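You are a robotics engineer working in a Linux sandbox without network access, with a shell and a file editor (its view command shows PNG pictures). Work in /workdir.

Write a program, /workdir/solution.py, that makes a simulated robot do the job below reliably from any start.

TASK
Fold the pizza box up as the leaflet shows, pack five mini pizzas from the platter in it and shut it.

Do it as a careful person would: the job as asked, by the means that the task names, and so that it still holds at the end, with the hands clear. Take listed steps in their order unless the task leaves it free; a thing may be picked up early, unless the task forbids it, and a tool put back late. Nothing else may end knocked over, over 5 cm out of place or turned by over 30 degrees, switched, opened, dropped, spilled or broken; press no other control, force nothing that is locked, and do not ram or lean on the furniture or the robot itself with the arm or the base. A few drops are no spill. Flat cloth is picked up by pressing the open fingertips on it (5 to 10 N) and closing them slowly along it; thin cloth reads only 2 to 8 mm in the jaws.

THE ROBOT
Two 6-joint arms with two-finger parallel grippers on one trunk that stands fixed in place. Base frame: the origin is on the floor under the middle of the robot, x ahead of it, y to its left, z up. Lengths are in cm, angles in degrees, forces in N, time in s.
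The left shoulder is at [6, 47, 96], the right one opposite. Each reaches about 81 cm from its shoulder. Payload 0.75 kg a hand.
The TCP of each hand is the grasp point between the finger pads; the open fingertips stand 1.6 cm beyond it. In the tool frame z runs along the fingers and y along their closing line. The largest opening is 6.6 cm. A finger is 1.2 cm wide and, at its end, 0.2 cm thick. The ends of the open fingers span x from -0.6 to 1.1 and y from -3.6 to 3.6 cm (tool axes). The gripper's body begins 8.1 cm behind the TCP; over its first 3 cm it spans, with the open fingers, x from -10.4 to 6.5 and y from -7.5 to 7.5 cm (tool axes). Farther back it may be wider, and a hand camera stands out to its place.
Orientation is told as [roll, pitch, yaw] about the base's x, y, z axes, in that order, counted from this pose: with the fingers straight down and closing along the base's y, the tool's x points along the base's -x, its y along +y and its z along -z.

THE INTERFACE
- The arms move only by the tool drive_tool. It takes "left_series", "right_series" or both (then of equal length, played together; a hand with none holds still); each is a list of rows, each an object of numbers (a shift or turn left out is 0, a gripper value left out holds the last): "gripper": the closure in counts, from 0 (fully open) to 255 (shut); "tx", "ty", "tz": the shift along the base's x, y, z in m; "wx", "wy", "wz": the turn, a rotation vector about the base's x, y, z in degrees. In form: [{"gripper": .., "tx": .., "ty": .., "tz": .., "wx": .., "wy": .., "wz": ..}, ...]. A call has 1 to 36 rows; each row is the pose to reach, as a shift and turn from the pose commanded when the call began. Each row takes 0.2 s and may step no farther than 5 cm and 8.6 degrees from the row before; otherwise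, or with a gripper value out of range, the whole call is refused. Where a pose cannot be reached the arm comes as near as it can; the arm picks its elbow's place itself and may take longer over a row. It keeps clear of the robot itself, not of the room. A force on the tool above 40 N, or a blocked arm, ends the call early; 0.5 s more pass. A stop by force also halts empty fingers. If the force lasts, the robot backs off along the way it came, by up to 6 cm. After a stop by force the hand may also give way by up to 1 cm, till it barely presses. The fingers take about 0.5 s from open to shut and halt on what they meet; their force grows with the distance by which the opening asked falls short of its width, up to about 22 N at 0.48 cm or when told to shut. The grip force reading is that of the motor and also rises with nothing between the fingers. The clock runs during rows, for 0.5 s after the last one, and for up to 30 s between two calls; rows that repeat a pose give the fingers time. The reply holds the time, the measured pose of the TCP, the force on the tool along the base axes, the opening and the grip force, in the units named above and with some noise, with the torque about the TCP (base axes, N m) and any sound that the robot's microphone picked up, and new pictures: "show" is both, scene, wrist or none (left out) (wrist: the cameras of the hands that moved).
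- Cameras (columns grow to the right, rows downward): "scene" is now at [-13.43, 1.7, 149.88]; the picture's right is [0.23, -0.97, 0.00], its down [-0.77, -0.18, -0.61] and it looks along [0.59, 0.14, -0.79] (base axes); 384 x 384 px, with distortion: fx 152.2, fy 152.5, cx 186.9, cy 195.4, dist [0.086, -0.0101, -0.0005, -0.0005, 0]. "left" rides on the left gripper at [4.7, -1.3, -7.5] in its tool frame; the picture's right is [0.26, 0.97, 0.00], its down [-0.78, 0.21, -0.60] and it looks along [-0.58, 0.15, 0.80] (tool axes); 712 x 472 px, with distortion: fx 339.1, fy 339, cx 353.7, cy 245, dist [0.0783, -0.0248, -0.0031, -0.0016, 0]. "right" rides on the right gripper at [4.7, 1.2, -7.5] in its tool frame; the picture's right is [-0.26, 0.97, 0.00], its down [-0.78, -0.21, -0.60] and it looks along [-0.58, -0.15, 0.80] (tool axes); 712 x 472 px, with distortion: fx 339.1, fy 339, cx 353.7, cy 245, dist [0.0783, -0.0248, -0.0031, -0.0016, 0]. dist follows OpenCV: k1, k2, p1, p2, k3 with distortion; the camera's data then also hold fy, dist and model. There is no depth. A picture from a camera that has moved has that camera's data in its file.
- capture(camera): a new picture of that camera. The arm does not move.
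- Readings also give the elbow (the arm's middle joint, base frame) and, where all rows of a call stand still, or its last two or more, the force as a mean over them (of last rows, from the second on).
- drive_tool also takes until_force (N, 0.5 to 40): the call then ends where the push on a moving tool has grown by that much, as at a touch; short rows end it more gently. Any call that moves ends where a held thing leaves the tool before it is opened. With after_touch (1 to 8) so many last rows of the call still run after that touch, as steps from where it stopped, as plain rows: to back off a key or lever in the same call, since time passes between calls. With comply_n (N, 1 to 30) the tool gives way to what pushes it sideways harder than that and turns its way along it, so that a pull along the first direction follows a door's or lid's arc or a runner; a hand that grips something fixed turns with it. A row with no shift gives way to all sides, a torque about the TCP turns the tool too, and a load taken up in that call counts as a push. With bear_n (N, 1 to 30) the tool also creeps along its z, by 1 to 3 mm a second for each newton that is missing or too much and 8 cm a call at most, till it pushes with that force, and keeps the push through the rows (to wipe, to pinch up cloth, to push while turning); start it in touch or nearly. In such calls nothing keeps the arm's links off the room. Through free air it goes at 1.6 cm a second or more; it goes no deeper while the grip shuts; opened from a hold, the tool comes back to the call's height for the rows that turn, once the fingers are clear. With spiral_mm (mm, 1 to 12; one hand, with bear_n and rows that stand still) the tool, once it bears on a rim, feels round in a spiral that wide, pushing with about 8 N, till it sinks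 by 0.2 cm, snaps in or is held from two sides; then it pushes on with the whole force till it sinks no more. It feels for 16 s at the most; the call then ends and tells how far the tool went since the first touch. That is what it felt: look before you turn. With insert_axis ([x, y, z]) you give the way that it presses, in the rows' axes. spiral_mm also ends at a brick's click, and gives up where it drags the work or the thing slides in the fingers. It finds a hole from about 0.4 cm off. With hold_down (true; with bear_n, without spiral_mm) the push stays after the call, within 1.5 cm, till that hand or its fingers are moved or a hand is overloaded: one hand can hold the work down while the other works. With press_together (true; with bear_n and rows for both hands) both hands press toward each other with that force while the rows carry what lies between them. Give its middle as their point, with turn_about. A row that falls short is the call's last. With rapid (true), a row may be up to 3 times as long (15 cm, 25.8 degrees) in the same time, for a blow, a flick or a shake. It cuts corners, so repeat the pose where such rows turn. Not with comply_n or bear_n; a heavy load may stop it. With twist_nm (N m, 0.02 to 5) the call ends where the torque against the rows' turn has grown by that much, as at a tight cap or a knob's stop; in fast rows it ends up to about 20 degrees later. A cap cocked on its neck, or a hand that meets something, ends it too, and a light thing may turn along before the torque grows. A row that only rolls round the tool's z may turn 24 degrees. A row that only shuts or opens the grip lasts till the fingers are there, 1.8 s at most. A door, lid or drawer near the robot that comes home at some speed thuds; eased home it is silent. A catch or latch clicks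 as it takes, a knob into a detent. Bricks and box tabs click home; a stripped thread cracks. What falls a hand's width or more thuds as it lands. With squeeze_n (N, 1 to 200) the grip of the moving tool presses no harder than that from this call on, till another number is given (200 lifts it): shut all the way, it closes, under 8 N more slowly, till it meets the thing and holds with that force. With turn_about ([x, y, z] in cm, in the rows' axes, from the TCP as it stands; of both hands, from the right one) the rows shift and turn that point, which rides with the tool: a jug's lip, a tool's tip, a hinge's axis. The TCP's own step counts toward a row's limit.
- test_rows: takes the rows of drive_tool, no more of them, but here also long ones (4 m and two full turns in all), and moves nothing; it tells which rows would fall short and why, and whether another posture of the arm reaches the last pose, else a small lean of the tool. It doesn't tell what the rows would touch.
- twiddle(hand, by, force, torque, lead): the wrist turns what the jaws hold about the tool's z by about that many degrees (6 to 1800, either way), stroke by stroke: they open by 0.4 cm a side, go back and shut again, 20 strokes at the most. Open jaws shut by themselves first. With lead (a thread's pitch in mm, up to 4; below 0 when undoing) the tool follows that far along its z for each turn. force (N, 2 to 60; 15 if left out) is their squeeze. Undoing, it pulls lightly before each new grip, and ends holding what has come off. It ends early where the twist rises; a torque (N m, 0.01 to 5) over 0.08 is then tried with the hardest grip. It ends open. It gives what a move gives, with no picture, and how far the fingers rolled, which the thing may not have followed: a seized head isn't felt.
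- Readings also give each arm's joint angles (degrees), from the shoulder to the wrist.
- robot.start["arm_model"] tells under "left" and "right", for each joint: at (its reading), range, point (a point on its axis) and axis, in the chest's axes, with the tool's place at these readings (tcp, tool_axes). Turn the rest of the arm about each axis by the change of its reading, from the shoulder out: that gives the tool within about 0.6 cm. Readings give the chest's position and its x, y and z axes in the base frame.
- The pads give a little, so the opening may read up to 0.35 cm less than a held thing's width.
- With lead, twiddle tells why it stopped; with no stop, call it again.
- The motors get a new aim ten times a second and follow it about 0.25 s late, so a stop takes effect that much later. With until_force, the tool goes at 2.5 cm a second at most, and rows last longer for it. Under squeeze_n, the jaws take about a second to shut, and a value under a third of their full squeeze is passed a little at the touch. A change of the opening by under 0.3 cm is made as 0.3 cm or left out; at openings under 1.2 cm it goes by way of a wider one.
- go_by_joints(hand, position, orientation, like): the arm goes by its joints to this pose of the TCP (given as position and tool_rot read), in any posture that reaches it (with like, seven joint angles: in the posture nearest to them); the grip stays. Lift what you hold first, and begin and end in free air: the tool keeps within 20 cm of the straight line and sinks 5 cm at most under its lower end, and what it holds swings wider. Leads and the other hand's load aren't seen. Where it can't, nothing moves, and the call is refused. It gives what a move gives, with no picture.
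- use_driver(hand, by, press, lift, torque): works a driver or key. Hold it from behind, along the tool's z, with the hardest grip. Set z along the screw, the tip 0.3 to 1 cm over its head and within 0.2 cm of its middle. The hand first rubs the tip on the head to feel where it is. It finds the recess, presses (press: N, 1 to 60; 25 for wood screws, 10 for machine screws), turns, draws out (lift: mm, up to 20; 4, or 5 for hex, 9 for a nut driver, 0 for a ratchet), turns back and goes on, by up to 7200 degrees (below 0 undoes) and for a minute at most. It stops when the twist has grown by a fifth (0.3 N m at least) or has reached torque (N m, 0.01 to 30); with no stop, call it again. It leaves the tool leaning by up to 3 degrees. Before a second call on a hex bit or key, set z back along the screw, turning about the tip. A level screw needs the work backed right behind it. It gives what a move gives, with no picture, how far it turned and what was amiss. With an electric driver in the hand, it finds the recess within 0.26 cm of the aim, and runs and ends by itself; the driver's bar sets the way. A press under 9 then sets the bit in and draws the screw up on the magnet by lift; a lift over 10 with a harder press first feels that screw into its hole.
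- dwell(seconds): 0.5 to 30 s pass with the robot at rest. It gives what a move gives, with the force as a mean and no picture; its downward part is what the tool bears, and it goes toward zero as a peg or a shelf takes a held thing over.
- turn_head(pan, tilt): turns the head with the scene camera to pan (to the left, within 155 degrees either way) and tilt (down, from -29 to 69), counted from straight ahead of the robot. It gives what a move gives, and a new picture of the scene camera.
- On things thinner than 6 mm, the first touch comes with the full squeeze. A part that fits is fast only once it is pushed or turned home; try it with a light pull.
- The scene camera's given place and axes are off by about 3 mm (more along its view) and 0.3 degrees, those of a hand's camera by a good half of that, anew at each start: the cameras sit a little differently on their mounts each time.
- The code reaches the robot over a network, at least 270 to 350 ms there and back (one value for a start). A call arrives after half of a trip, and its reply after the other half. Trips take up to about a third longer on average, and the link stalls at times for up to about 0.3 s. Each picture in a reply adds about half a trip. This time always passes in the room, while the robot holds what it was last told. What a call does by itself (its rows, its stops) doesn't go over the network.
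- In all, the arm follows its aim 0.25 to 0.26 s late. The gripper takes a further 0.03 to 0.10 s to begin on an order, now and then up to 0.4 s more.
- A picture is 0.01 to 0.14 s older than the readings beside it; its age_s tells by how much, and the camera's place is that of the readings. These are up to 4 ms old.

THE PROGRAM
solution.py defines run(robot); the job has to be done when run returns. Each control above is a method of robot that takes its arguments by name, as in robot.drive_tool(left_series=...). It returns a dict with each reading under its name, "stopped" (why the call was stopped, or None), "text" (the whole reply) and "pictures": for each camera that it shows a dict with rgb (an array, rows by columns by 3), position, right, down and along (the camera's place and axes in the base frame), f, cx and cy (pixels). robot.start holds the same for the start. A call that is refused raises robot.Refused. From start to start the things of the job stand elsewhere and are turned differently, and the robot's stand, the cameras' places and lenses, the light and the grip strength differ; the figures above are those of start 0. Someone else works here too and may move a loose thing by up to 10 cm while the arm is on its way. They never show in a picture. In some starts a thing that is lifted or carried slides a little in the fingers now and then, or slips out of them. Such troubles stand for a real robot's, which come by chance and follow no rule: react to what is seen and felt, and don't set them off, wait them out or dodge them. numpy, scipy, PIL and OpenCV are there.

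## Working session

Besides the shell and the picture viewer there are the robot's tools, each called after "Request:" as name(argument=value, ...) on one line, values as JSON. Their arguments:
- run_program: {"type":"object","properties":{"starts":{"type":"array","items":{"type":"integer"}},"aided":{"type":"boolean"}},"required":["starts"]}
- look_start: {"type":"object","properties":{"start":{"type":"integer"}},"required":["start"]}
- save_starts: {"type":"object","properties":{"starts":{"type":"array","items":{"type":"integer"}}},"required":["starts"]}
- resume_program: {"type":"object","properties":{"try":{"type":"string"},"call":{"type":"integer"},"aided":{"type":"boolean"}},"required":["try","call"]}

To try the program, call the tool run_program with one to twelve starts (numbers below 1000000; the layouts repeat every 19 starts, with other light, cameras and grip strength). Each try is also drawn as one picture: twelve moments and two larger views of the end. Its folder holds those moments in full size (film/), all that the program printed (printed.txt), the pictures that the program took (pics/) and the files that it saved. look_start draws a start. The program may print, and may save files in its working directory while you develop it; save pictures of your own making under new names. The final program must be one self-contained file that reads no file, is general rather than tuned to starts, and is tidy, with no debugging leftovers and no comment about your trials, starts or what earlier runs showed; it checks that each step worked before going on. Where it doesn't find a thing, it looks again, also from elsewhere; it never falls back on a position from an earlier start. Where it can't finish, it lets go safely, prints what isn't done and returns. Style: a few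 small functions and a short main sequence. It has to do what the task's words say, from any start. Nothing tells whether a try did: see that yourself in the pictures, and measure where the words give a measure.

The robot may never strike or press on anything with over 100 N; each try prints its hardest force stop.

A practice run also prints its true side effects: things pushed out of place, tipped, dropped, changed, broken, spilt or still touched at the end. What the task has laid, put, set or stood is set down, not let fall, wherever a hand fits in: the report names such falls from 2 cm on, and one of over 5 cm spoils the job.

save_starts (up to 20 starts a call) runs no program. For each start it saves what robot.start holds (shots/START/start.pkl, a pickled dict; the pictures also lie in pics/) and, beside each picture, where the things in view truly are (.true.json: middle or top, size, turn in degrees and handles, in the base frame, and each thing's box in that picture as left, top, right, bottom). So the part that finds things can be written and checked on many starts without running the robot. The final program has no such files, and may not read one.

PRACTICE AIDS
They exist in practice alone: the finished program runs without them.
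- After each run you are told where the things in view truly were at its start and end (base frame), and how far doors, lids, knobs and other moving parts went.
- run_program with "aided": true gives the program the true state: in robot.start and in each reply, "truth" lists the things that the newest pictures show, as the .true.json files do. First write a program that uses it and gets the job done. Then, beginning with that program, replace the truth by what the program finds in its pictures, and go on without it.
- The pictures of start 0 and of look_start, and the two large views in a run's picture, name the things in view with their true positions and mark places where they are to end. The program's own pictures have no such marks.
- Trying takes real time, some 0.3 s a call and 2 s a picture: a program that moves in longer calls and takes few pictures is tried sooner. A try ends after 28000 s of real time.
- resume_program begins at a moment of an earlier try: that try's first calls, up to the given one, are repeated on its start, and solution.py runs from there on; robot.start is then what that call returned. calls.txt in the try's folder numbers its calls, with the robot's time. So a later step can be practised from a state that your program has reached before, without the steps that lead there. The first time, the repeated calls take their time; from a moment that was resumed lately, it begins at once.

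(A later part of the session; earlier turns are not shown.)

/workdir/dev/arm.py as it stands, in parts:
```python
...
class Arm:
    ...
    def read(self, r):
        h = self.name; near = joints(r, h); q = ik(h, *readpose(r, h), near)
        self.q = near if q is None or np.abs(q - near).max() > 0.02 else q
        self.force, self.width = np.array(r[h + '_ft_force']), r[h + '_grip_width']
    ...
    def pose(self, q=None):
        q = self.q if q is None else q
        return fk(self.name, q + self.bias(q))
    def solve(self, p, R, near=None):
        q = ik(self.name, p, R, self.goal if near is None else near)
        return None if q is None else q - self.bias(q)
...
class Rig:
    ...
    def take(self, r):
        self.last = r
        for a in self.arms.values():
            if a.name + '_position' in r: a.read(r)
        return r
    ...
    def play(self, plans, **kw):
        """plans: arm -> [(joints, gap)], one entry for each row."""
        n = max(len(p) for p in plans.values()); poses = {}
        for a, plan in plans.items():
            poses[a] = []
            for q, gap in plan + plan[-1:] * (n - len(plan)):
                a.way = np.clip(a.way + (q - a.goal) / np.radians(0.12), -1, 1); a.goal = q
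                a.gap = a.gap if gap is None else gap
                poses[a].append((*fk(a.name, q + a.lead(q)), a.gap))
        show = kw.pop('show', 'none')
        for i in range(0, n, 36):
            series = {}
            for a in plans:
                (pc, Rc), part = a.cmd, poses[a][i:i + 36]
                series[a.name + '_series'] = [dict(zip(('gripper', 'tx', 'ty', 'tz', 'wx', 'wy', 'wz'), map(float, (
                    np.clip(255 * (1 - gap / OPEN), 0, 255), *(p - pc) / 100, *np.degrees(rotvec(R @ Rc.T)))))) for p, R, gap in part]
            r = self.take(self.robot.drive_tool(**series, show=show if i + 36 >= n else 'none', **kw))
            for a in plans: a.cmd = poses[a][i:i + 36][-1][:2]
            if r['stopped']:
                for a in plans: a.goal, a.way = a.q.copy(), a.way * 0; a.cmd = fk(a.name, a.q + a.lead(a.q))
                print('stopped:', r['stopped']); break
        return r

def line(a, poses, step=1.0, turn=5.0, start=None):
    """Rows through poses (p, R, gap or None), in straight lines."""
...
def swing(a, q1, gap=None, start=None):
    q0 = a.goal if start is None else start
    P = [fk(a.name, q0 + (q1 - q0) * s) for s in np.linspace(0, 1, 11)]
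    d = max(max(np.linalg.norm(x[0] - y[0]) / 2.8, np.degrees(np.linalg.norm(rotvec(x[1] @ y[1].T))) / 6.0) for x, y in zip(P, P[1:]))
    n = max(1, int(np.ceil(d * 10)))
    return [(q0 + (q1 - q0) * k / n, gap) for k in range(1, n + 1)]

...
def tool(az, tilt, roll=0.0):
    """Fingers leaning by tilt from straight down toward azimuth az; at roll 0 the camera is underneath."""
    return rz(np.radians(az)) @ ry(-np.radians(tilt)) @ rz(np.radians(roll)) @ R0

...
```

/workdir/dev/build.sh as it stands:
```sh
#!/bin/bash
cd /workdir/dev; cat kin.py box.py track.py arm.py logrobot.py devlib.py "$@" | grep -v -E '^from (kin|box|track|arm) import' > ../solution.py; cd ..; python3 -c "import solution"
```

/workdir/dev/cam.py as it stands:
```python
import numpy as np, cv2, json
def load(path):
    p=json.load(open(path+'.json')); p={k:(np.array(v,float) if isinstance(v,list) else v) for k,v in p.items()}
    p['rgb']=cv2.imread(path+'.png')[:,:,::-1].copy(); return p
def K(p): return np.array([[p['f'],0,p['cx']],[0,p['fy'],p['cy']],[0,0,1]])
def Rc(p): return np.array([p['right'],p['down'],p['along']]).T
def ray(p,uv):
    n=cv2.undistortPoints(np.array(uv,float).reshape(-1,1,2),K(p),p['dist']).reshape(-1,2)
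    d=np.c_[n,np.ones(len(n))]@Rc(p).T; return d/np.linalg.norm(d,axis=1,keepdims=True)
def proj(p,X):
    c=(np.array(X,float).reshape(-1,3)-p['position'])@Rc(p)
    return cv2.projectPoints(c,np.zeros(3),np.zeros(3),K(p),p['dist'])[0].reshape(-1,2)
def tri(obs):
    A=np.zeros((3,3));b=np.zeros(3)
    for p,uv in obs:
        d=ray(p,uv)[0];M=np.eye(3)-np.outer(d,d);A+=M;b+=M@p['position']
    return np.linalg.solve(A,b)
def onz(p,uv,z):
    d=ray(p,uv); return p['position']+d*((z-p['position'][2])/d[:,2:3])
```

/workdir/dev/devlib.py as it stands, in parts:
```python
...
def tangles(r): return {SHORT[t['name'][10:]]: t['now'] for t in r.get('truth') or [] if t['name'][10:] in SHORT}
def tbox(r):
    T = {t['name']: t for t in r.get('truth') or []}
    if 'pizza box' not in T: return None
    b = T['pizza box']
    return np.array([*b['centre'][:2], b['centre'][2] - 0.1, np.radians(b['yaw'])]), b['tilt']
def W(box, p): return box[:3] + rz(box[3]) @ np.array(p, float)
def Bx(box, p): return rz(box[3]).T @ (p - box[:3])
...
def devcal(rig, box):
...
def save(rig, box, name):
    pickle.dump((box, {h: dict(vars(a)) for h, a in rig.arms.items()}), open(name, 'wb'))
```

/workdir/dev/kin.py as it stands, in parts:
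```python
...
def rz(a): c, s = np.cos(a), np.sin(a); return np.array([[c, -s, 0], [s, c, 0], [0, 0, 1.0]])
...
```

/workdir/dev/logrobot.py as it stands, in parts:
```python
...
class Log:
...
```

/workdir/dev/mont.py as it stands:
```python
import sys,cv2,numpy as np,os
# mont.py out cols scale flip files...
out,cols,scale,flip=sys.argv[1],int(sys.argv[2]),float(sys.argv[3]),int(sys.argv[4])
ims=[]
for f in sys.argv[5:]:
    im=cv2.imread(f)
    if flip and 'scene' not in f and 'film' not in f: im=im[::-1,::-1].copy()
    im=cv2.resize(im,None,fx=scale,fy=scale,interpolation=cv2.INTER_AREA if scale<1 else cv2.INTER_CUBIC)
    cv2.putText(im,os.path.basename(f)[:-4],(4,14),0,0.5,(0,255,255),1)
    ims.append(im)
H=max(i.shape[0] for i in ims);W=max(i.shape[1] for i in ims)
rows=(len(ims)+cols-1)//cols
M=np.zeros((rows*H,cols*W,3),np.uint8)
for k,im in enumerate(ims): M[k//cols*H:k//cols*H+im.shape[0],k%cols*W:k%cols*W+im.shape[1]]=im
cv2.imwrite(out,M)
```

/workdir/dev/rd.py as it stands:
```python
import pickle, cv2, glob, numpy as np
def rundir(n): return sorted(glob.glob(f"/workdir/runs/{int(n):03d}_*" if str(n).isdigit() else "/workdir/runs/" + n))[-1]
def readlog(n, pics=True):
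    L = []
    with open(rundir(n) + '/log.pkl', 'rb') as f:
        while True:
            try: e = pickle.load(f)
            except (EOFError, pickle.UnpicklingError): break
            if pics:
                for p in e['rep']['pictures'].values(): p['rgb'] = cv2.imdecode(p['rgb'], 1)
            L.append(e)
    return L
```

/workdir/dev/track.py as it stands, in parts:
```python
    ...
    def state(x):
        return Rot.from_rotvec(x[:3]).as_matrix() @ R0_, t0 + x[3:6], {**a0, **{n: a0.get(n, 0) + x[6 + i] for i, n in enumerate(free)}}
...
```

```bash
cd /workdir; cut -c1-260 runs/006_start15/printed.txt | head -24; ls runs/006_start15/pics | tail -22 | grep png;  python3 dev/mont.py tmp/a.png 3 0.75 1 $(ls runs/006_start15/pics/*.png | tail -14 | head -6)
```

```text
box [36.28  2.73 73.9  -0.01] -0.5281404651463187 res [0.56 0.87 0.54 0.79 0.44 0.56 0.86 0.42 0.33 1.06 0.59 0.38]
[-1.42 -0.48  0.79  2.79 -0.07 -4.07] [ 0.11  0.17 -0.02] [-0.07 -0.09  0.01  0.02 -0.16] [1.09 0.89 0.96 0.73]
[ 1.38 -0.3   0.51 -2.28 -2.49  2.16] [0.06 0.12 0.03] [-0.   -0.03  0.    0.02 -0.13] [1.07 0.92 1.04 1.07]
17 above | l tip [0.05 4.11 5.1 ] err [0.05 0.11 0.1 ] F [-4.  4.  3.] w 0.0| r tip [  0.01 -22.52   5.04] err [ 0.01 -0.02  0.04] F [ 0. -0.  3.] w 0.0| box [-0.18 -0.23  0.1 ] -0 t0 {} 
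18 L z 1.5 | l tip [0.14 4.07 1.59] err [0.14 0.07 0.09] F [-2.  3.  3.] w 0.0| r tip [  0.03 -22.55   4.93] err [ 0.03 -0.05 -0.07] F [ 0. -0.  1.] w 0.0| box [-0.18 -0.23  0.1 ] -0 t0 {} 
19 L z 0.8 | l tip [0.09 4.09 0.82] err [0.09 0.09 0.02] F [-2.  4.  2.] w 0.0| r tip [  0.02 -22.56   4.92] err [ 0.02 -0.06 -0.08] F [0. 1. 2.] w 0.0| box [-0.18 -0.23  0.1 ] -0 t0 {} 
20 L z 0.3 | l tip [0.12 4.01 0.6 ] err [0.12 0.01 0.3 ] F [-4.  6.  7.] w 0.0| r tip [  0.01 -22.57   4.91] err [ 0.01 -0.07 -0.09] F [ 0. -0.  1.] w 0.0| box [-0.08 -0.33  0.1 ] -0 t0 {} 
21 L z -0.3 | l tip [0.27 3.79 0.59] err [ 0.27 -0.21  0.89] F [-8. 12. 18.] w 0.0| r tip [  0.01 -22.57   4.9 ] err [ 0.01 -0.07 -0.1 ] F [ 1. -1.  1.] w 0.0| box [ 0.03 -0.53  0.1 ] -0 t0 {} 
22 L z -1.0 | l tip [0.4  3.64 0.55] err [ 0.4  -0.36  1.55] F [-10.  14.  27.] w 0.0| r tip [ -0.   -22.58   4.88] err [ 0.   -0.08 -0.12] F [-0.  0.  1.] w 0.0| box [ 0.13 -0.63  0.1 ] -0 t0 {} 
23 R z 1.5 | l tip [0.43 3.61 0.55] err [ 0.43 -0.39  1.55] F [-10.  14.  26.] w 0.0| r tip [ -0.05 -22.03   1.5 ] err [-0.05 -0.03  0.  ] F [-3. -2.  2.] w 0.0| box [ 0.13 -0.63  0.1 ] -0 t0 {} 
24 R z 0.6 | l tip [0.44 3.59 0.55] err [ 0.44 -0.41  1.55] F [-10.  14.  25.] w 0.0| r tip [ -0.12 -22.05   0.6 ] err [-0.12 -0.05  0.  ] F [-4. -2.  3.] w 0.0| box [ 0.13 -0.63  0.1 ] -0 t0 {} 
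25 R z 0.2 | l tip [0.49 3.59 0.54] err [ 0.48 -0.41  1.54] F [-10.  14.  25.] w 0.0| r tip [ -0.07 -22.01   0.47] err [-0.07 -0.01  0.27] F [-7. -6. 11.] w 0.0| box [ 0.13 -0.63  0.1 ] -0 t0 {} 
26 R z -0.2 | l tip [0.51 3.58 0.53] err [ 0.5  -0.42  1.53] F [-10.  13.  25.] w 0.0| r tip [ -0.04 -21.99   0.45] err [-0.04  0.01  0.65] F [-14. -14.  27.] w 0.0| box [ 0.13 -0.73  0.1 ] -0 t0 {} 
stopped: stopped in row 1 (right hand): the force on the tool passed its limit at 44 N (the readings are from after the stop); the commanded pose is now the measured one
27 R z -0.5 | l tip [0.51 3.48 0.65] err [ 0.5  -0.52  1.65] F [ 1. -0.  2.] w 0.0| r tip [  0.17 -21.96   0.49] err [0. 0. 0.] F [2. 2. 1.] w 0.0| box [ 0.23 -0.73  0.1 ] -0 t0 {} 
stopped: stopped in row 3 (right hand): the force on the tool passed its limit at 52 N (the readings are from after the stop); the commanded pose is now the measured one
28 R v -21.0 | l tip [0.5  3.48 0.64] err [ 0.5  -0.52  1.64] F [-1.  1.  1.] w 0.0| r tip [  0.26 -21.96   0.47] err [0. 0. 0.] F [-1.  0.  1.] w 0.0| box [ 0.23 -0.73  0.1 ] -0 t0 {} 
stopped: stopped in row 4 (right hand): the force on the tool passed its limit at 45 N (the readings are from after the stop); the commanded pose is now the measured one
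29 R v -20.3 | l tip [0.5  3.48 0.65] err [ 0.5  -0.52  1.65] F [-0.  1.  1.] w 0.0| r tip [  0.38 -21.84   0.49] err [0. 0. 0.] F [-1. -0.  3.] w 0.0| box [ 0.23 -0.73  0.1 ] -0 t0 {} 
stopped: stopped in row 5 (right hand): the force on the tool passed its limit at 44 N (the readings are from after the stop); the commanded pose is now the measured one
30 R v -19.6 | l tip [0.51 3.47 0.64] err [ 0.51 -0.53  1.64] F [-0.  1.  1.] w 0.0| r tip [  0.68 -21.57   0.47] err [0. 0. 0.] F [-1. -0.  1.] w 0.0| box [ 0.23 -0.73  0.1 ] -0 t0 {} 
31 R a 5 | l tip [0.51 3.46 0.64] err [ 0.51 -0.54  1.64] F [ 0. -0.  0.] w 0.0| r tip [  1.12 -21.22   0.48] err [ 1.12 -1.8   0.05] F [-11. -20.  24.] w 0.0| box [ 0.23 -0.73  0.2 ] -0 t0 {} 
32 R a 15 | l tip [0.51 3.46 0.64] err [ 0.51 -0.54  1.64] F [0. 0. 0.] w 0.0| r tip [ -0.1  -19.48   0.84] err [-0.09 -0.17 -0.24] F [ 1.  0. -5.] w 0.0| box [-0.08 -0.03  0.2 ] -1 t0 {} 
33 R a 30 | l tip [0.51 3.46 0.64] err [ 0.51 -0.54  1.64] F [-0. -0. -1.] w 0.0| r tip [ -0.06 -19.23   1.72] err [-0.06 -0.29 -0.28] F [ 1. -1. -5.] w 0.0| box [-0.08 -0.03  0.2 ] -1 t0 {} 
025_scene.png
038_right.png
039_right.png
040_right.png
042_right.png
043_right.png
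044_right.png
046_right.png
047_right.png
048_right.png
048_scene.png
```

View /workdir/tmp/a.png

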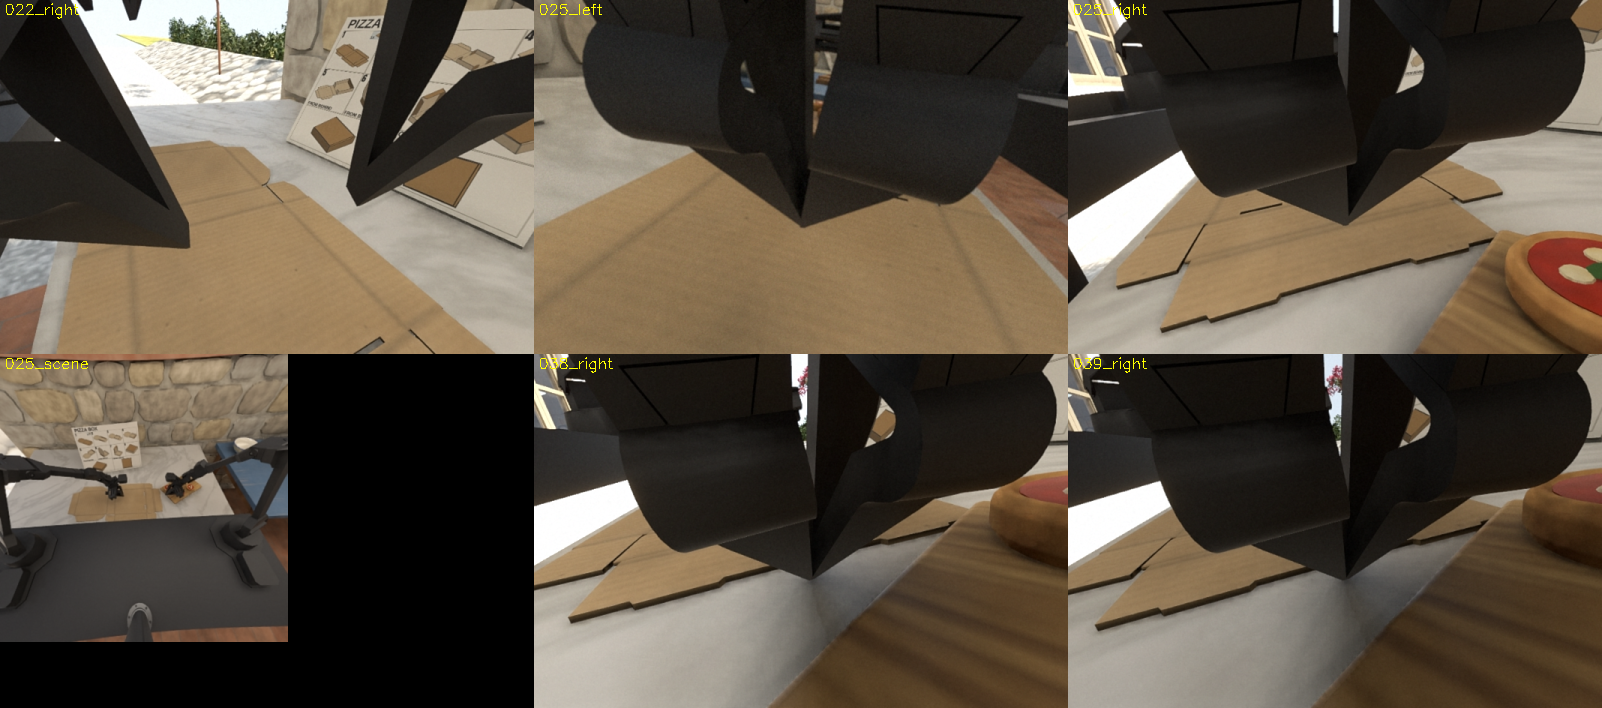

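```bash
cd /workdir
cat >> dev/devlib.py <<'EOF'
def low(R, gap=0.0, side=0):
    """Tool point of the lowest corner of the tip(s)."""
    ys = [s * (gap / 2 + t) for s in ((-1, 1) if side == 0 else (side,)) for t in (0, 0.15)]
    P = np.array([(x, y, 1.6) for x in (-0.2, 0.8) for y in ys]); z = P @ R[2]
    return P[z < z.min() + 0.03].mean(0)
def at(box, p, R, gap=0.0, side=0): return W(box, p) - R @ low(R, gap, side), R, gap
def report(rig, box, tag='', hands='lr'):
    r = rig.last; tb = tbox(r); s = tag + ' |'
    for a in rig.arms.values():
        if a.name[0] not in hands: continue
        p, R = a.pose(); g, Rg = a.pose(a.goal); tip = low(Rg, a.width, getattr(a, 'side', 0))
        s += ' %s %s e%s F%s w%.1f|' % (a.name[0], Bx(box, p + R @ tip), Bx(box, p + R @ tip) - Bx(box, g + Rg @ tip), np.round(rz(box[3]).T @ a.force).astype(int), a.width)
    if tb: s += ' box %s %.0f t%s' % (np.round(Bx(box, tb[0][:3]), 1), np.degrees(tb[0][3] - box[3]), tb[1])
    snd = [l for l in r['text'].split('\n') if 'sound' in l or 'click' in l]
    print(rig.robot.n - 1, s, ' '.join('%s:%d' % (k, round(v)) for k, v in sorted(tangles(r).items()) if abs(v) > 0.6), *snd, flush=True)
EOF
cat > dev/exp3.py <<'EOF'
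def run(robot):
    robot = Log(robot, 900); rig = Rig(robot); L, Rr = rig.arms['left'], rig.arms['right']
    box = devcal(rig, tbox(robot.start)[0]); yaw = np.degrees(box[3])
    def go(a, poses, tag, step=1.0, show='none', **kw):
        rig.play({a: line(a, poses, step)}, show=show, **kw); report(rig, box, tag, a.name[0])
    Rl = tool(yaw - 90, 25); Rt = tool(yaw + 90, 25)
    rig.play({L: swing(L, L.solve(*at(box, [0, 9, 5], Rl)[:2]), 0.0), Rr: swing(Rr, Rr.solve(*at(box, [-15.5, -6, 5], Rt)[:2]), 0.0)}, show='both'); report(rig, box, 'above')
    for z in (1.0, -0.2): go(L, [at(box, [0, 9, z], Rl)], 'L z %.1f' % z)
    for z in (1.0, 0.0): go(Rr, [at(box, [-15.5, -6, z], Rt)], 'R z %.1f' % z)
    for u in (-14.8, -14.4, -14.0): go(Rr, [at(box, [u, -6, 0.0], Rt)], 'R u %.1f' % u, 0.5)
    def arc(a, r): return at(box, [-9.65 - r * np.cos(np.radians(a)) - 0.3 * np.sin(np.radians(a)), -6, 0.1 + r * np.sin(np.radians(a))], Rt)
    for a in (5, 10, 20, 30, 45): go(Rr, [arc(a, 4.4)], 'R a %d' % a, 0.4, 'both' if a in (10, 45) else 'none')
    go(Rr, [at(box, [-16, -6, 3], Rt)], 'back', 1)
    for top in (60, 90, 110, 130):
        go(Rr, [at(box, [-16, -6, 0.8], Rt), at(box, [-13, -6, 0.8], Rt)] + [arc(a, 3.3) for a in range(30, min(top, 90) + 1, 10)] + [arc(a, 3.8) for a in range(100, top + 1, 10)], 'to %d' % top, 0.5, 'both')
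        go(Rr, [at(box, [-16, -6, 4], Rt)], 'back', 1)
        rig.take(robot.dwell(seconds=10)); report(rig, box, 'dwell', 'l')
EOF
dev/build.sh exp3.py
```

```text
(no output)
```

Request:
run_program(starts=[15], aided=true)

```text
start 15: the program ran to its end; ended at 163 s after 42 calls; force stops 0; side effects: pizza box is still touched; picture: runs/007_start15/film.png
truly, at the start (base frame, cm): pizza box middle [36.1, 2.5, 74.1], turned -1.0 degrees; mini pizza middle [52.4, -38.0, 76.0], turned 131.0 degrees; pizza box inside top [36.1, 2.6, 74.3], turned -1.0 degrees; mini pizza middle [43.6, -23.4, 76.0], turned -149.0 degrees; mini pizza middle [43.0, -38.7, 76.0], turned 61.0 degrees; mini pizza middle [48.0, -30.7, 76.0], turned -9.0 degrees; mini pizza middle [38.6, -31.3, 76.0], turned -79.0 degrees; pizza box left side middle [24.1, 2.6, 74.1], turned to 0.0 degrees (shut 90.0, open 0.0); pizza box left front ear middle [23.9, -10.1, 74.1], turned to -0.0 degrees (shut 90.0, open 0.0); pizza box front wall middle [36.0, -10.1, 74.1], turned to -0.0 degrees (shut 90.0, open 0.0); pizza box wall top middle [35.9, -12.8, 74.1], turned to 0.0 degrees (shut 90.0, open 0.0); pizza box inner wall middle [35.9, -15.5, 74.1], turned to 0.0 degrees (shut 90.0, open 0.0); pizza box left back ear middle [24.3, 15.2, 74.1], turned to 0.0 degrees (shut 90.0, open 0.0); pizza box back wall middle [36.3, 15.1, 74.1], turned to -0.0 degrees (shut 90.0, open 0.0); pizza box right side middle [48.2, 2.3, 74.1], turned to 0.0 degrees (shut 90.0, open 0.0); pizza box right front ear middle [48.0, -10.4, 74.1], turned to -0.0 degrees (shut 90.0, open 0.0)
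truly, at the end (base frame, cm): pizza box middle [36.6, 2.0, 74.1], turned -1.0 degrees; mini pizza middle [52.4, -38.2, 76.0], turned 131.0 degrees; pizza box inside top [36.6, 2.2, 74.3], turned -1.0 degrees; mini pizza middle [43.6, -23.6, 76.0], turned -149.0 degrees; mini pizza middle [43.0, -38.9, 76.0], turned 61.0 degrees; mini pizza middle [48.0, -30.9, 76.0], turned -9.0 degrees; mini pizza middle [38.6, -31.5, 76.0], turned -79.0 degrees; pizza box back wall middle [36.8, 14.6, 74.1], turned to 0.0 degrees (shut 90.0, open 0.0); pizza box left front ear middle [24.5, -10.6, 74.2], turned to -0.0 degrees (shut 90.0, open 0.0); pizza box left side middle [24.6, 2.1, 74.2], turned to 0.0 degrees (shut 90.0, open 0.0); pizza box right back ear middle [48.8, 14.4, 74.2], turned to 0.0 degrees (shut 90.0, open 0.0); pizza box left back ear middle [24.7, 14.6, 74.2], turned to 0.0 degrees (shut 90.0, open 0.0); pizza box right side middle [48.7, 1.9, 74.2], turned to 0.0 degrees (shut 90.0, open 0.0); pizza box lid middle [36.9, 26.6, 74.1], turned to -0.0 degrees (shut 90.0, open 0.0); pizza box front wall middle [36.5, -10.6, 74.2], turned to -0.0 degrees (shut 90.0, open 0.0); pizza box right lid wing middle [48.0, 26.8, 74.1], turned to 0.0 degrees (shut 90.0, open 0.0)
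truly, parts that move: pizza box left side turns from 90 (shut) to 0 (open) degrees: 0 at the start, 0 to 0 on the way, 0 at the end; pizza box left front ear turns from 90 (shut) to 0 (open) degrees: -0 at the start, -0 to -0 on the way, -0 at the end; pizza box front wall turns from 90 (shut) to 0 (open) degrees: -0 at the start, -0 to -0 on the way, -0 at the end; pizza box wall top turns from 90 (shut) to 0 (open) degrees: 0 at the start, 0 to 0 on the way, 0 at the end; pizza box inner wall turns from 90 (shut) to 0 (open) degrees: 0 at the start, 0 to 0 on the way, 0 at the end; pizza box left back ear turns from 90 (shut) to 0 (open) degrees: 0 at the start, 0 to 0 on the way, 0 at the end; pizza box back wall turns from 90 (shut) to 0 (open) degrees: -0 at the start, -0 to -0 on the way, 0 at the end; pizza box right side turns from 90 (shut) to 0 (open) degrees: 0 at the start, 0 to 0 on the way, 0 at the end
-0.01] F[0 1 3] w0.0| box [-0.2 -0.2  0. ] -0 t0 
19 L z -0.2 | l [0.07 8.92 0.4 ] e[ 0.07 -0.08  0.6 ] F[-8 10 18] w0.0| box [ 0.  -0.4  0. ] -0 t0 
20 R z 1.0 | r [-14.29  -7.2    2.86] e[ 1.21 -1.2   1.87] F[0 1 2] w0.0| box [ 0.  -0.4  0. ] -0 t0 
21 R z 0.0 | r [-14.15  -7.04   1.98] e[ 1.36 -1.04  1.98] F[ 1 -1  2] w0.0| box [ 0.  -0.4  0. ] -0 t0 
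22 R u -14.8 | r [-13.55  -7.32   1.76] e[ 1.25 -1.32  1.76] F[-3 -5  2] w0.0| box [ 0.  -0.5  0. ] -0 t0 
23 R u -14.4 | r [-13.17  -7.38   1.8 ] e[ 1.23 -1.38  1.8 ] F[-3 -5  2] w0.0| box [ 0.  -0.5  0. ] -0 t0 
24 R u -14.0 | r [-12.79  -7.45   1.75] e[ 1.21 -1.45  1.75] F[-4 -4  2] w0.0| box [ 0.  -0.5  0. ] -0 t0 
25 R a 5 | r [-12.67  -7.31   2.3 ] e[ 1.39 -1.31  1.82] F[ 2  3 -4] w0.0| box [ 0.  -0.5  0. ] -0 t0 
26 R a 10 | r [-12.66  -7.27   2.74] e[ 1.38 -1.27  1.88] F[ 2  3 -5] w0.0| box [ 0.  -0.5  0. ] -0 t0 
27 R a 20 | r [-12.72  -7.39   3.24] e[ 1.17 -1.38  1.63] F[-1 -1 -6] w0.0| box [ 0.  -0.5  0. ] -0 t0 
28 R a 30 | r [-12.36  -7.24   4.06] e[ 1.25 -1.24  1.76] F[ 1  1 -5] w0.0| box [ 0.1 -0.5  0. ] -0 t0 
29 R a 45 | r [-11.8   -7.37   4.91] e[ 1.17 -1.37  1.7 ] F[ 0  0 -5] w0.0| box [ 0.1 -0.5  0. ] -0 t0 
30 back | r [-14.66  -7.26   4.83] e[ 1.34 -1.26  1.83] F[ 4  6 -4] w0.0| box [ 0.1 -0.5  0. ] -0 t0 
31 to 60 | r [-10.39  -7.27   4.72] e[ 1.17 -1.27  1.76] F[ 0  0 -5] w0.0| box [ 0.1 -0.5  0. ] -0 t0 
32 back | r [-14.7   -7.29   5.86] e[ 1.3  -1.29  1.86] F[ 3  6 -4] w0.0| box [ 0.1 -0.6  0. ] -0 t0 
33 dwell | l [0.28 8.71 0.4 ] e[ 0.28 -0.29  0.6 ] F[-3  5 13] w0.0| box [ 0.2 -0.6  0. ] -0 t0 
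34 to 90 | r [-8.67 -7.37  5.18] e[ 1.28 -1.37  1.78] F[-3 -5  1] w0.0| box [ 0.2 -0.6  0. ] -0 t0 
35 back | r [-14.7   -7.32   5.94] e[ 1.3  -1.31  1.94] F[ 3  6 -5] w0.0| box [ 0.2 -0.6  0. ] -0 t0 
36 dwell | l [0.34 8.66 0.4 ] e[ 0.34 -0.34  0.6 ] F[-2  4 12] w0.0| box [ 0.2 -0.6  0. ] -0 t0 
37 to 110 | r [-7.36 -7.39  5.32] e[ 1.27 -1.39  1.65] F[-3 -6  2] w0.0| box [ 0.3 -0.7  0. ] -0 t0 
38 back | r [-14.55  -7.36   5.88] e[ 1.45 -1.35  1.88] F[ 3  6 -4] w0.0| box [ 0.3 -0.7  0. ] -0 t0 
39 dwell | l [0.38 8.63 0.42] e[ 0.38 -0.37  0.62] F[-2  3 13] w0.0| box [ 0.3 -0.7  0. ] -0 t0 
40 to 130 | r [-6.25 -7.26  4.74] e[ 1.19 -1.26  1.73] F[-3 -5  2] w0.0| box [ 0.3 -0.7  0. ] -0 t0 
41 back | r [-14.69  -7.3    5.81] e[ 1.31 -1.3   1.81] F[ 4  6 -4] w0.0| box [ 0.3 -0.7  0. ] -0 t0 
42 dwell | l [0.43 8.59 0.43] e[ 0.43 -0.41  0.63] F[-1  2 12] w0.0| box [ 0.3 -0.7  0. ] -0 t0
```

```bash
cd /workdir; cut -c1-200 runs/007_start15/printed.txt | head -20
```

```text
box [36.29  2.7  73.99 -0.01] -0.5909263355937334 res [0.53 0.67 0.54 1.05 0.44 0.47 0.81 0.43 0.42 0.9  0.58 0.46]
[-1.38 -0.54  0.51  2.71  0.27 -4.03] [0.12 0.15 0.06] [-0.03 -0.05  0.01  0.01 -0.17] [1.07 0.94 1.04 1.01]
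[ 1.35 -0.34  0.45 -2.25 -2.37  2.17] [ 0.05  0.11 -0.01] [ 0.   -0.05  0.01  0.02 -0.09] [1.04 0.99 1.01 1.05]
17 above | l [0.01 8.94 5.  ] e[ 0.01 -0.06  0.  ] F[-4  4  3] w0.0| r [-14.34  -7.31   6.76] e[ 1.16 -1.31  1.76] F[-2 -5  2] w0.0| box [-0.2 -0.2  0. ] -0 t0 
18 L z 1.0 | l [-0.    9.05  0.99] e[-0.    0.05 -0.01] F[0 1 3] w0.0| box [-0.2 -0.2  0. ] -0 t0 
19 L z -0.2 | l [0.07 8.92 0.4 ] e[ 0.07 -0.08  0.6 ] F[-8 10 18] w0.0| box [ 0.  -0.4  0. ] -0 t0 
20 R z 1.0 | r [-14.29  -7.2    2.86] e[ 1.21 -1.2   1.87] F[0 1 2] w0.0| box [ 0.  -0.4  0. ] -0 t0 
21 R z 0.0 | r [-14.15  -7.04   1.98] e[ 1.36 -1.04  1.98] F[ 1 -1  2] w0.0| box [ 0.  -0.4  0. ] -0 t0 
22 R u -14.8 | r [-13.55  -7.32   1.76] e[ 1.25 -1.32  1.76] F[-3 -5  2] w0.0| box [ 0.  -0.5  0. ] -0 t0 
23 R u -14.4 | r [-13.17  -7.38   1.8 ] e[ 1.23 -1.38  1.8 ] F[-3 -5  2] w0.0| box [ 0.  -0.5  0. ] -0 t0 
24 R u -14.0 | r [-12.79  -7.45   1.75] e[ 1.21 -1.45  1.75] F[-4 -4  2] w0.0| box [ 0.  -0.5  0. ] -0 t0 
25 R a 5 | r [-12.67  -7.31   2.3 ] e[ 1.39 -1.31  1.82] F[ 2  3 -4] w0.0| box [ 0.  -0.5  0. ] -0 t0 
26 R a 10 | r [-12.66  -7.27   2.74] e[ 1.38 -1.27  1.88] F[ 2  3 -5] w0.0| box [ 0.  -0.5  0. ] -0 t0 
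27 R a 20 | r [-12.72  -7.39   3.24] e[ 1.17 -1.38  1.63] F[-1 -1 -6] w0.0| box [ 0.  -0.5  0. ] -0 t0 
28 R a 30 | r [-12.36  -7.24   4.06] e[ 1.25 -1.24  1.76] F[ 1  1 -5] w0.0| box [ 0.1 -0.5  0. ] -0 t0 
29 R a 45 | r [-11.8   -7.37   4.91] e[ 1.17 -1.37  1.7 ] F[ 0  0 -5] w0.0| box [ 0.1 -0.5  0. ] -0 t0 
30 back | r [-14.66  -7.26   4.83] e[ 1.34 -1.26  1.83] F[ 4  6 -4] w0.0| box [ 0.1 -0.5  0. ] -0 t0 
31 to 60 | r [-10.39  -7.27   4.72] e[ 1.17 -1.27  1.76] F[ 0  0 -5] w0.0| box [ 0.1 -0.5  0. ] -0 t0 
32 back | r [-14.7   -7.29   5.86] e[ 1.3  -1.29  1.86] F[ 3  6 -4] w0.0| box [ 0.1 -0.6  0. ] -0 t0 
33 dwell | l [0.28 8.71 0.4 ] e[ 0.28 -0.29  0.6 ] F[-3  5 13] w0.0| box [ 0.2 -0.6  0. ] -0 t0 
```

```bash
cd /workdir; python3 - <<'EOF'
import sys; sys.path.insert(0,'dev')
from rd import *
L=readlog(7,False)
for e in L:
    t=[l for l in e['rep'].get('text','').split('\n') if not l.startswith(('left_','right_','clock','chest','head','truth'))]
    T={x['name']:x for x in e['rep']['truth']}
    if e['n']<19: print(e['n'],e['name'],e['rep']['clock'],[x[:400] for x in t],T.get('platter',{}).get('centre'), round(e['real']))
print(L[17]['rep'].keys(), L[-1]['real'])
S=readlog(7)[0]['rep']['pictures']['scene']
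from cam import *
im=cv2.resize(S['rgb'][:,:,::-1],None,fx=3,fy=3,interpolation=cv2.INTER_CUBIC)
for x in range(10,90,5):
  for y in range(-70,75,5):
    u,v=(proj(S,[x,y,74])[0]+.5)*3; cv2.circle(im,(int(u),int(v)),2 if x%10 or y%10 else 3,(0,0,255) if x>=20 else (0,255,0),-1)
for x in (10,15,20):
  for y in range(-70,75,5):
    u,v=(proj(S,[x,y,83.3])[0]+.5)*3; cv2.circle(im,(int(u),int(v)),2,(255,255,0),-1)
cv2.imwrite('tmp/a.png',im[250:800])
EOF
```

```text
0 start 0.0 [] None 0
1 go_by_joints 2.1 [] [44.4, -32.9, 74.6] 1
2 go_by_joints 3.8 [] [44.4, -32.9, 74.6] 2
3 drive_tool 6.4 ["left joints allow a turn about the tool's z of: [170.0, -170.0]"] None 4
4 drive_tool 9.9 ["left joints allow a turn about the tool's z of: [230.0, -110.0]"] None 7
5 drive_tool 15.4 ["left joints allow a turn about the tool's z of: [120.0, -220.0]"] None 11
6 drive_tool 19.0 ["left joints allow a turn about the tool's z of: [190.0, -160.0]"] None 14
7 drive_tool 23.9 ["left joints allow a turn about the tool's z of: [280.0, -60.0]"] None 17
8 drive_tool 29.8 ["left joints allow a turn about the tool's z of: [150.0, -190.0]"] None 21
9 drive_tool 32.2 ["left joints allow a turn about the tool's z of: [170.0, -170.0]"] [44.4, -32.9, 74.6] 22
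10 drive_tool 35.1 ["right joints allow a turn about the tool's z of: [170.0, -170.0]"] None 24
11 drive_tool 38.6 ["right joints allow a turn about the tool's z of: [110.0, -230.0]"] None 27
12 drive_tool 44.0 ["right joints allow a turn about the tool's z of: [220.0, -120.0]"] None 31
13 drive_tool 47.8 ["right joints allow a turn about the tool's z of: [160.0, -190.0]"] None 33
14 drive_tool 52.6 ["right joints allow a turn about the tool's z of: [60.0, -280.0]"] None 36
15 drive_tool 58.5 ["right joints allow a turn about the tool's z of: [190.0, -150.0]"] None 40
16 drive_tool 61.4 ["right joints allow a turn about the tool's z of: [170.0, -170.0]"] [44.4, -32.9, 74.6] 42
17 drive_tool 65.2 ["right hand out of reach, approached as far as the arm can: row 12 (row 12: the arm would meet the robot's body; short by 2.6 cm and 3.0 degrees)", "left joints allow a turn about the tool's z of: [100.0, -240.0]", "right joints allow a turn about the tool's z of: [210.0, -130.0]"] None 46
18 drive_tool 67.3 ["left joints allow a turn about the tool's z of: [90.0, -250.0]"] None 47
dict_keys(['stopped', 'text', 'clock', 'left_position', 'left_tool_rot', 'left_ft_force', 'left_torque', 'left_grip_width', 'left_finger_force', 'left_joint angles', 'left_elbow', 'right_position', 'right_tool_rot', 'right_ft_force', 'right_torque', 'right_grip_width', 'right_finger_force', 'right_joint angles', 'right_elbow', 'right hand out of reach, approached as far as the arm can', "left joints allow a turn about the tool's z of", "right joints allow a turn about the tool's z of", 'chest position', 'chest axes', 'head pan, tilt', 'truth', 'pictures']) 179.0274407863617
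```

View /workdir/tmp/a.png

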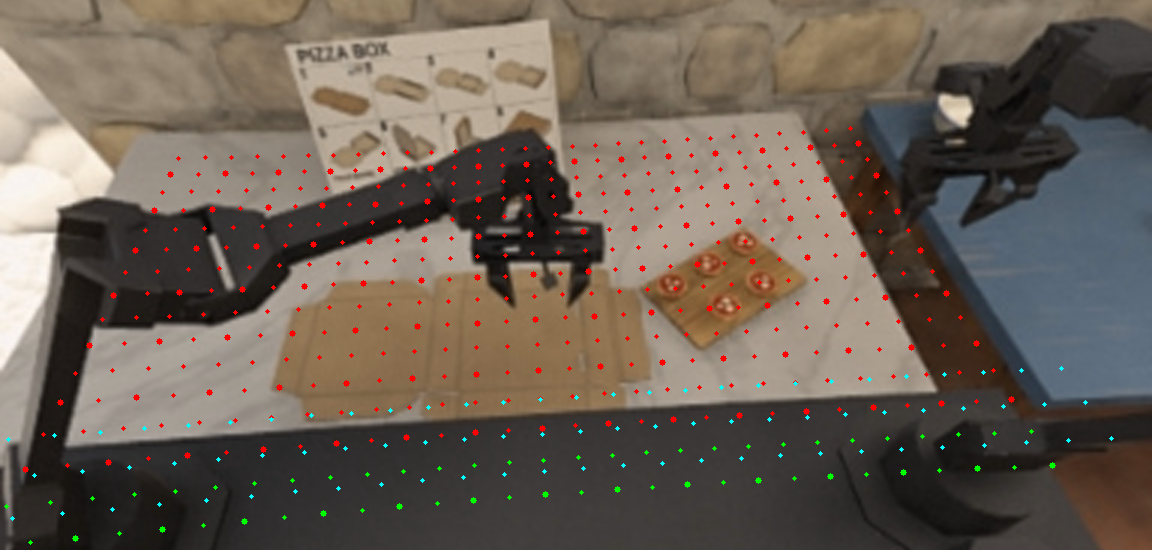

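```bash
cd /workdir
python3 - <<'EOF'
s=open('dev/arm.py').read()
s=s.replace("""            if r['stopped']:
                for a in plans: a.goal""","""            short = [l for l in r['text'].split('\\n') if 'out of reach' in l]
            if r['stopped'] or short:
                for a in (self.arms.values() if r['stopped'] else plans): a.goal""").replace("print('stopped:', r['stopped']); break","print('stopped:', r['stopped'], short); break")
open('dev/arm.py','w').write(s)
EOF
cat > dev/exp3.py <<'EOF'
def run(robot):
    robot = Log(robot, 900); rig = Rig(robot); L, Rr = rig.arms['left'], rig.arms['right']
    box = devcal(rig, tbox(robot.start)[0]); yaw = np.degrees(box[3]); save(rig, box, 'state.pkl')
    def go(a, poses, tag, step=1.0, show='none', **kw):
        rig.play({a: line(a, poses, step)}, show=show, **kw); report(rig, box, tag, a.name[0])
    Rl = tool(yaw - 90, 25); Rt = tool(yaw + 90, 25)
    rig.play({L: swing(L, L.solve(*at(box, [0, 9, 5], Rl)[:2]), 0.0), Rr: swing(Rr, Rr.solve(*at(box, [15.5, -7, 5], Rt)[:2]), 0.0)}, show='both'); report(rig, box, 'above')
    go(L, [at(box, [0, 9, 0], Rl)], 'L')
    go(Rr, [at(box, [15.5, -7, 0], Rt)], 'R')
    for u in (14.7, 14.3, 14.0): go(Rr, [at(box, [u, -7, 0.0], Rt)], 'R u %.1f' % u, 0.5)
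    def arc(a, r): return at(box, [9.65 + r * np.cos(np.radians(a)) + 0.3 * np.sin(np.radians(a)), -7, 0.1 + r * np.sin(np.radians(a))], Rt)
    for a in (5, 10, 20, 30, 45): go(Rr, [arc(a, 4.4)], 'R a %d' % a, 0.4, 'both' if a in (10, 45) else 'none')
    go(Rr, [at(box, [16, -7, 3], Rt)], 'back', 1)
    if tangles(rig.last).get('side+', 0) < 5: return
    for top in (60, 90, 110, 130):
        go(Rr, [at(box, [16, -7, 0.8], Rt), at(box, [13, -7, 0.8], Rt)] + [arc(a, 3.3) for a in range(30, min(top, 90) + 1, 10)] + [arc(a, 3.8) for a in range(100, top + 1, 10)], 'to %d' % top, 0.8)
        go(Rr, [at(box, [16, -7, 4], Rt)], 'back', 2)
    rig.take(robot.dwell(seconds=10)); report(rig, box, 'dwell', 'l')
EOF
dev/build.sh exp3.py
```

```text
(no output)
```

Request:
run_program(starts=[15], aided=true)

```text
start 15: the program ran to its end; ended at 82 s after 28 calls; force stops 0; side effects: pizza box is still touched; picture: runs/008_start15/film.png
truly, at the start (base frame, cm): pizza box middle [36.1, 2.5, 74.1], turned -1.0 degrees; mini pizza middle [52.4, -38.0, 76.0], turned 131.0 degrees; pizza box inside top [36.1, 2.6, 74.3], turned -1.0 degrees; mini pizza middle [43.6, -23.4, 76.0], turned -149.0 degrees; mini pizza middle [43.0, -38.7, 76.0], turned 61.0 degrees; mini pizza middle [48.0, -30.7, 76.0], turned -9.0 degrees; mini pizza middle [38.6, -31.3, 76.0], turned -79.0 degrees; pizza box left side middle [24.1, 2.6, 74.1], turned to 0.0 degrees (shut 90.0, open 0.0); pizza box left front ear middle [23.9, -10.1, 74.1], turned to -0.0 degrees (shut 90.0, open 0.0); pizza box front wall middle [36.0, -10.1, 74.1], turned to -0.0 degrees (shut 90.0, open 0.0); pizza box wall top middle [35.9, -12.8, 74.1], turned to 0.0 degrees (shut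 90.0, open 0.0); pizza box inner wall middle [35.9, -15.5, 74.1], turned to 0.0 degrees (shut 90.0, open 0.0); pizza box left back ear middle [24.3, 15.2, 74.1], turned to 0.0 degrees (shut 90.0, open 0.0); pizza box back wall middle [36.3, 15.1, 74.1], turned to -0.0 degrees (shut 90.0, open 0.0); pizza box right side middle [48.2, 2.3, 74.1], turned to 0.0 degrees (shut 90.0, open 0.0); pizza box right front ear middle [48.0, -10.4, 74.1], turned to -0.0 degrees (shut 90.0, open 0.0)
truly, at the end (base frame, cm): pizza box middle [36.3, 2.2, 74.1], turned -1.0 degrees; mini pizza middle [52.4, -38.0, 76.0], turned 131.0 degrees; pizza box inside top [36.3, 2.4, 74.3], turned -1.0 degrees; mini pizza middle [43.6, -23.5, 76.0], turned -149.0 degrees; mini pizza middle [43.0, -38.8, 76.0], turned 61.0 degrees; mini pizza middle [48.0, -30.7, 76.0], turned -9.0 degrees; mini pizza middle [38.5, -31.4, 76.0], turned -79.0 degrees; pizza box back wall middle [36.5, 14.8, 74.1], turned to 0.0 degrees (shut 90.0, open 0.0); pizza box right front ear middle [48.1, -10.7, 74.2], turned to 0.0 degrees (shut 90.0, open 0.0); pizza box right side middle [48.3, 2.0, 74.2], turned to 0.4 degrees (shut 90.0, open 0.0); pizza box left back ear middle [24.5, 15.0, 74.2], turned to 0.0 degrees (shut 90.0, open 0.0); pizza box right back ear middle [48.5, 14.5, 74.2], turned to 0.0 degrees (shut 90.0, open 0.0); pizza box left side middle [24.2, 2.4, 74.2], turned to 0.0 degrees (shut 90.0, open 0.0); pizza box lid middle [36.7, 26.8, 74.1], turned to -0.0 degrees (shut 90.0, open 0.0); pizza box front wall middle [36.0, -10.4, 74.2], turned to -0.0 degrees (shut 90.0, open 0.0); pizza box wall top middle [36.0, -13.1, 74.1], turned to 0.0 degrees (shut 90.0, open 0.0)
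truly, parts that move: pizza box left side turns from 90 (shut) to 0 (open) degrees: 0 at the start, 0 to 0 on the way, 0 at the end; pizza box left front ear turns from 90 (shut) to 0 (open) degrees: -0 at the start, -0 to -0 on the way, -0 at the end; pizza box front wall turns from 90 (shut) to 0 (open) degrees: -0 at the start, -0 to -0 on the way, -0 at the end; pizza box wall top turns from 90 (shut) to 0 (open) degrees: 0 at the start, 0 to 0 on the way, 0 at the end; pizza box inner wall turns from 90 (shut) to 0 (open) degrees: 0 at the start, 0 to 0 on the way, 0 at the end; pizza box left back ear turns from 90 (shut) to 0 (open) degrees: 0 at the start, 0 to 0 on the way, 0 at the end; pizza box back wall turns from 90 (shut) to 0 (open) degrees: -0 at the start, -0 to -0 on the way, 0 at the end; pizza box right side turns from 90 (shut) to 0 (open) degrees: 0 at the start, 0 to 0.5 on the way, 0.4 at the end
box [36.31  2.71 74.   -0.01] -0.5936143517136742 res [0.48 0.67 0.53 0.79 0.43 0.5  0.82 0.58 0.33 1.1  0.6  0.44]
[-1.43 -0.49  0.46  2.76  0.29 -4.11] [0.13 0.14 0.02] [-0.04 -0.07  0.01  0.01 -0.07] [1.05 0.96 1.04 1.09]
[ 1.29 -0.38  0.52 -2.2  -2.44  2.06] [0.06 0.13 0.01] [ 0.01 -0.01  0.    0.04 -0.16] [1.07 0.91 1.   0.84]
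17 above | l [0.05 8.92 5.  ] e[ 0.05 -0.08  0.  ] F[-4  3  3] w0.0| r [15.37 -6.92  4.82] e[-0.13  0.08 -0.18] F[-10  -7   2] w0.0| box [-0.2 -0.2  0. ] -0 t0 
18 L | l [-0.05  8.99  0.39] e[-0.05 -0.01  0.39] F[-6  8 14] w0.0| box [-0.1 -0.3  0. ] -0 t0 
19 R | r [15.33 -6.89  0.17] e[-0.17  0.11  0.17] F[-9 -8  5] w0.0| box [-0.  -0.4  0. ] -0 t0 
20 R u 14.7 | r [14.95 -7.01  0.15] e[ 0.25 -0.01  0.15] F[12  8 -4] w0.0| box [-0.  -0.4  0. ] -0 t0 
21 R u 14.3 | r [14.78 -7.16  0.23] e[ 0.48 -0.16  0.23] F[14  9 -4] w0.0| box [-0.1 -0.4  0. ] -0 t0 
22 R u 14.0 | r [14.72 -7.3   0.36] e[ 0.72 -0.29  0.36] F[14  9 -4] w0.0| box [-0.1 -0.4  0. ] -0 t0 
23 R a 5 | r [14.09 -7.07  0.53] e[ 0.03 -0.07  0.05] F[ 3  3 -4] w0.0| box [-0.1 -0.5  0. ] -0 t0 
24 R a 10 | r [14.16 -7.11  1.03] e[ 0.13 -0.11  0.17] F[11  9 -4] w0.0| box [-0.1 -0.5  0. ] -0 t0 
25 R a 20 | r [14.04 -7.08  1.79] e[ 0.15 -0.08  0.19] F[10  7 -4] w0.0| box [-0.1 -0.5  0. ] -0 t0 
26 R a 30 | r [13.76 -7.08  2.39] e[ 0.15 -0.08  0.09] F[10  7 -4] w0.0| box [-0.1 -0.5  0. ] -0 t0 
27 R a 45 | r [13.22 -6.96  3.37] e[0.25 0.04 0.16] F[10  7 -5] w0.0| box [-0.  -0.5  0. ] -0 t0 
28 back | r [15.86 -7.07  2.98] e[-0.14 -0.07 -0.02] F[-11  -7   2] w0.0| box [-0.  -0.5  0. ] -0 t0
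```

```bash
cd /workdir; sed -i 's/for t in (0, 0.15)\]/for t in (0, 0.25)]/' dev/devlib.py; cat >> dev/devlib.py <<'EOF'
def restore(rig, path):
    box, st = pickle.load(open(path, 'rb'))
    for h, a in rig.arms.items(): vars(a).update(st[h])
    return box
def unit(v): v = np.array(v, float); return v / np.linalg.norm(v)
def padtool(box, d, e, beta, gamma, flip=False):
    """Pads facing along d (box frame), ramp by beta, leaning along e by gamma. Returns R and the side of the pushing finger."""
    d, e, up = np.array([*d, 0.0]), np.array([*e, 0.0]), np.array([0, 0, 1.0]); b, g = np.radians([beta, gamma])
    n = d * np.cos(b) + up * np.sin(b); z = np.cos(g) * (d * np.sin(b) - up * np.cos(b)) + np.sin(g) * e
    s = 1 if (np.cross(n, z) @ e < 0) != flip else -1
    return rz(box[3]) @ np.array([np.cross(s * n, z), s * n, z]).T, -s
EOF
cat > dev/exp4.py <<'EOF'
def run(robot):
    robot = Log(robot, 900); rig = Rig(robot); L, Rr = rig.arms['left'], rig.arms['right']
    box = restore(rig, '/workdir/runs/008_start15/state.pkl'); yaw = np.degrees(box[3])
    def go(a, poses, tag, step=1.0, show='none', **kw):
        rig.play({a: line(a, poses, step)}, show=show, **kw); report(rig, box, tag, a.name[0])
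    Rl = tool(yaw - 90, 20); Rt, s = padtool(box, (-1, 0), (0, 1), 10, 30); Rr.side = s
    G = 5.0
    rig.play({L: swing(L, L.solve(*at(box, [3, 8, 5], Rl)[:2]), 0.0), Rr: swing(Rr, Rr.solve(*at(box, [15.3, -7, 5], Rt, G, s)[:2]), G)}, show='both'); report(rig, box, 'above')
    go(L, [at(box, [3, 8, -0.2], Rl)], 'L')
    for sq in (6, 12, 20):
        go(Rr, [at(box, [15.2, -7, 2], Rt, G, s), at(box, [15.2, -7, -0.05], Rt, G, s)], 'R down', squeeze_n=200)
        p, R, _ = at(box, [15.2, -7, -0.05], Rt, G, s)
        go(Rr, [(p, R, 0.0)] * 4, 'squeeze %d' % sq, squeeze_n=sq, show='wrist')
        for z in (0.3, 0.8, 1.6, 2.5):
            go(Rr, [(p + [0, 0, z], R, 0.0)], 'up %.1f' % z, 0.3)
            if z > 0.5 and tangles(rig.last).get('side+', 0) < 3: break
        go(Rr, [(p + [0, 0, z], R, 6.6)] * 2, 'open', show='wrist')
        if tangles(rig.last).get('side+', 0) > 3: break
EOF
dev/build.sh exp4.py; grep -n "^1[5-7] " runs/008_start15/calls.txt
```

```text
15:15 58.6 s drive_tool
16:16 61.5 s drive_tool
17:17 66.0 s drive_tool
```

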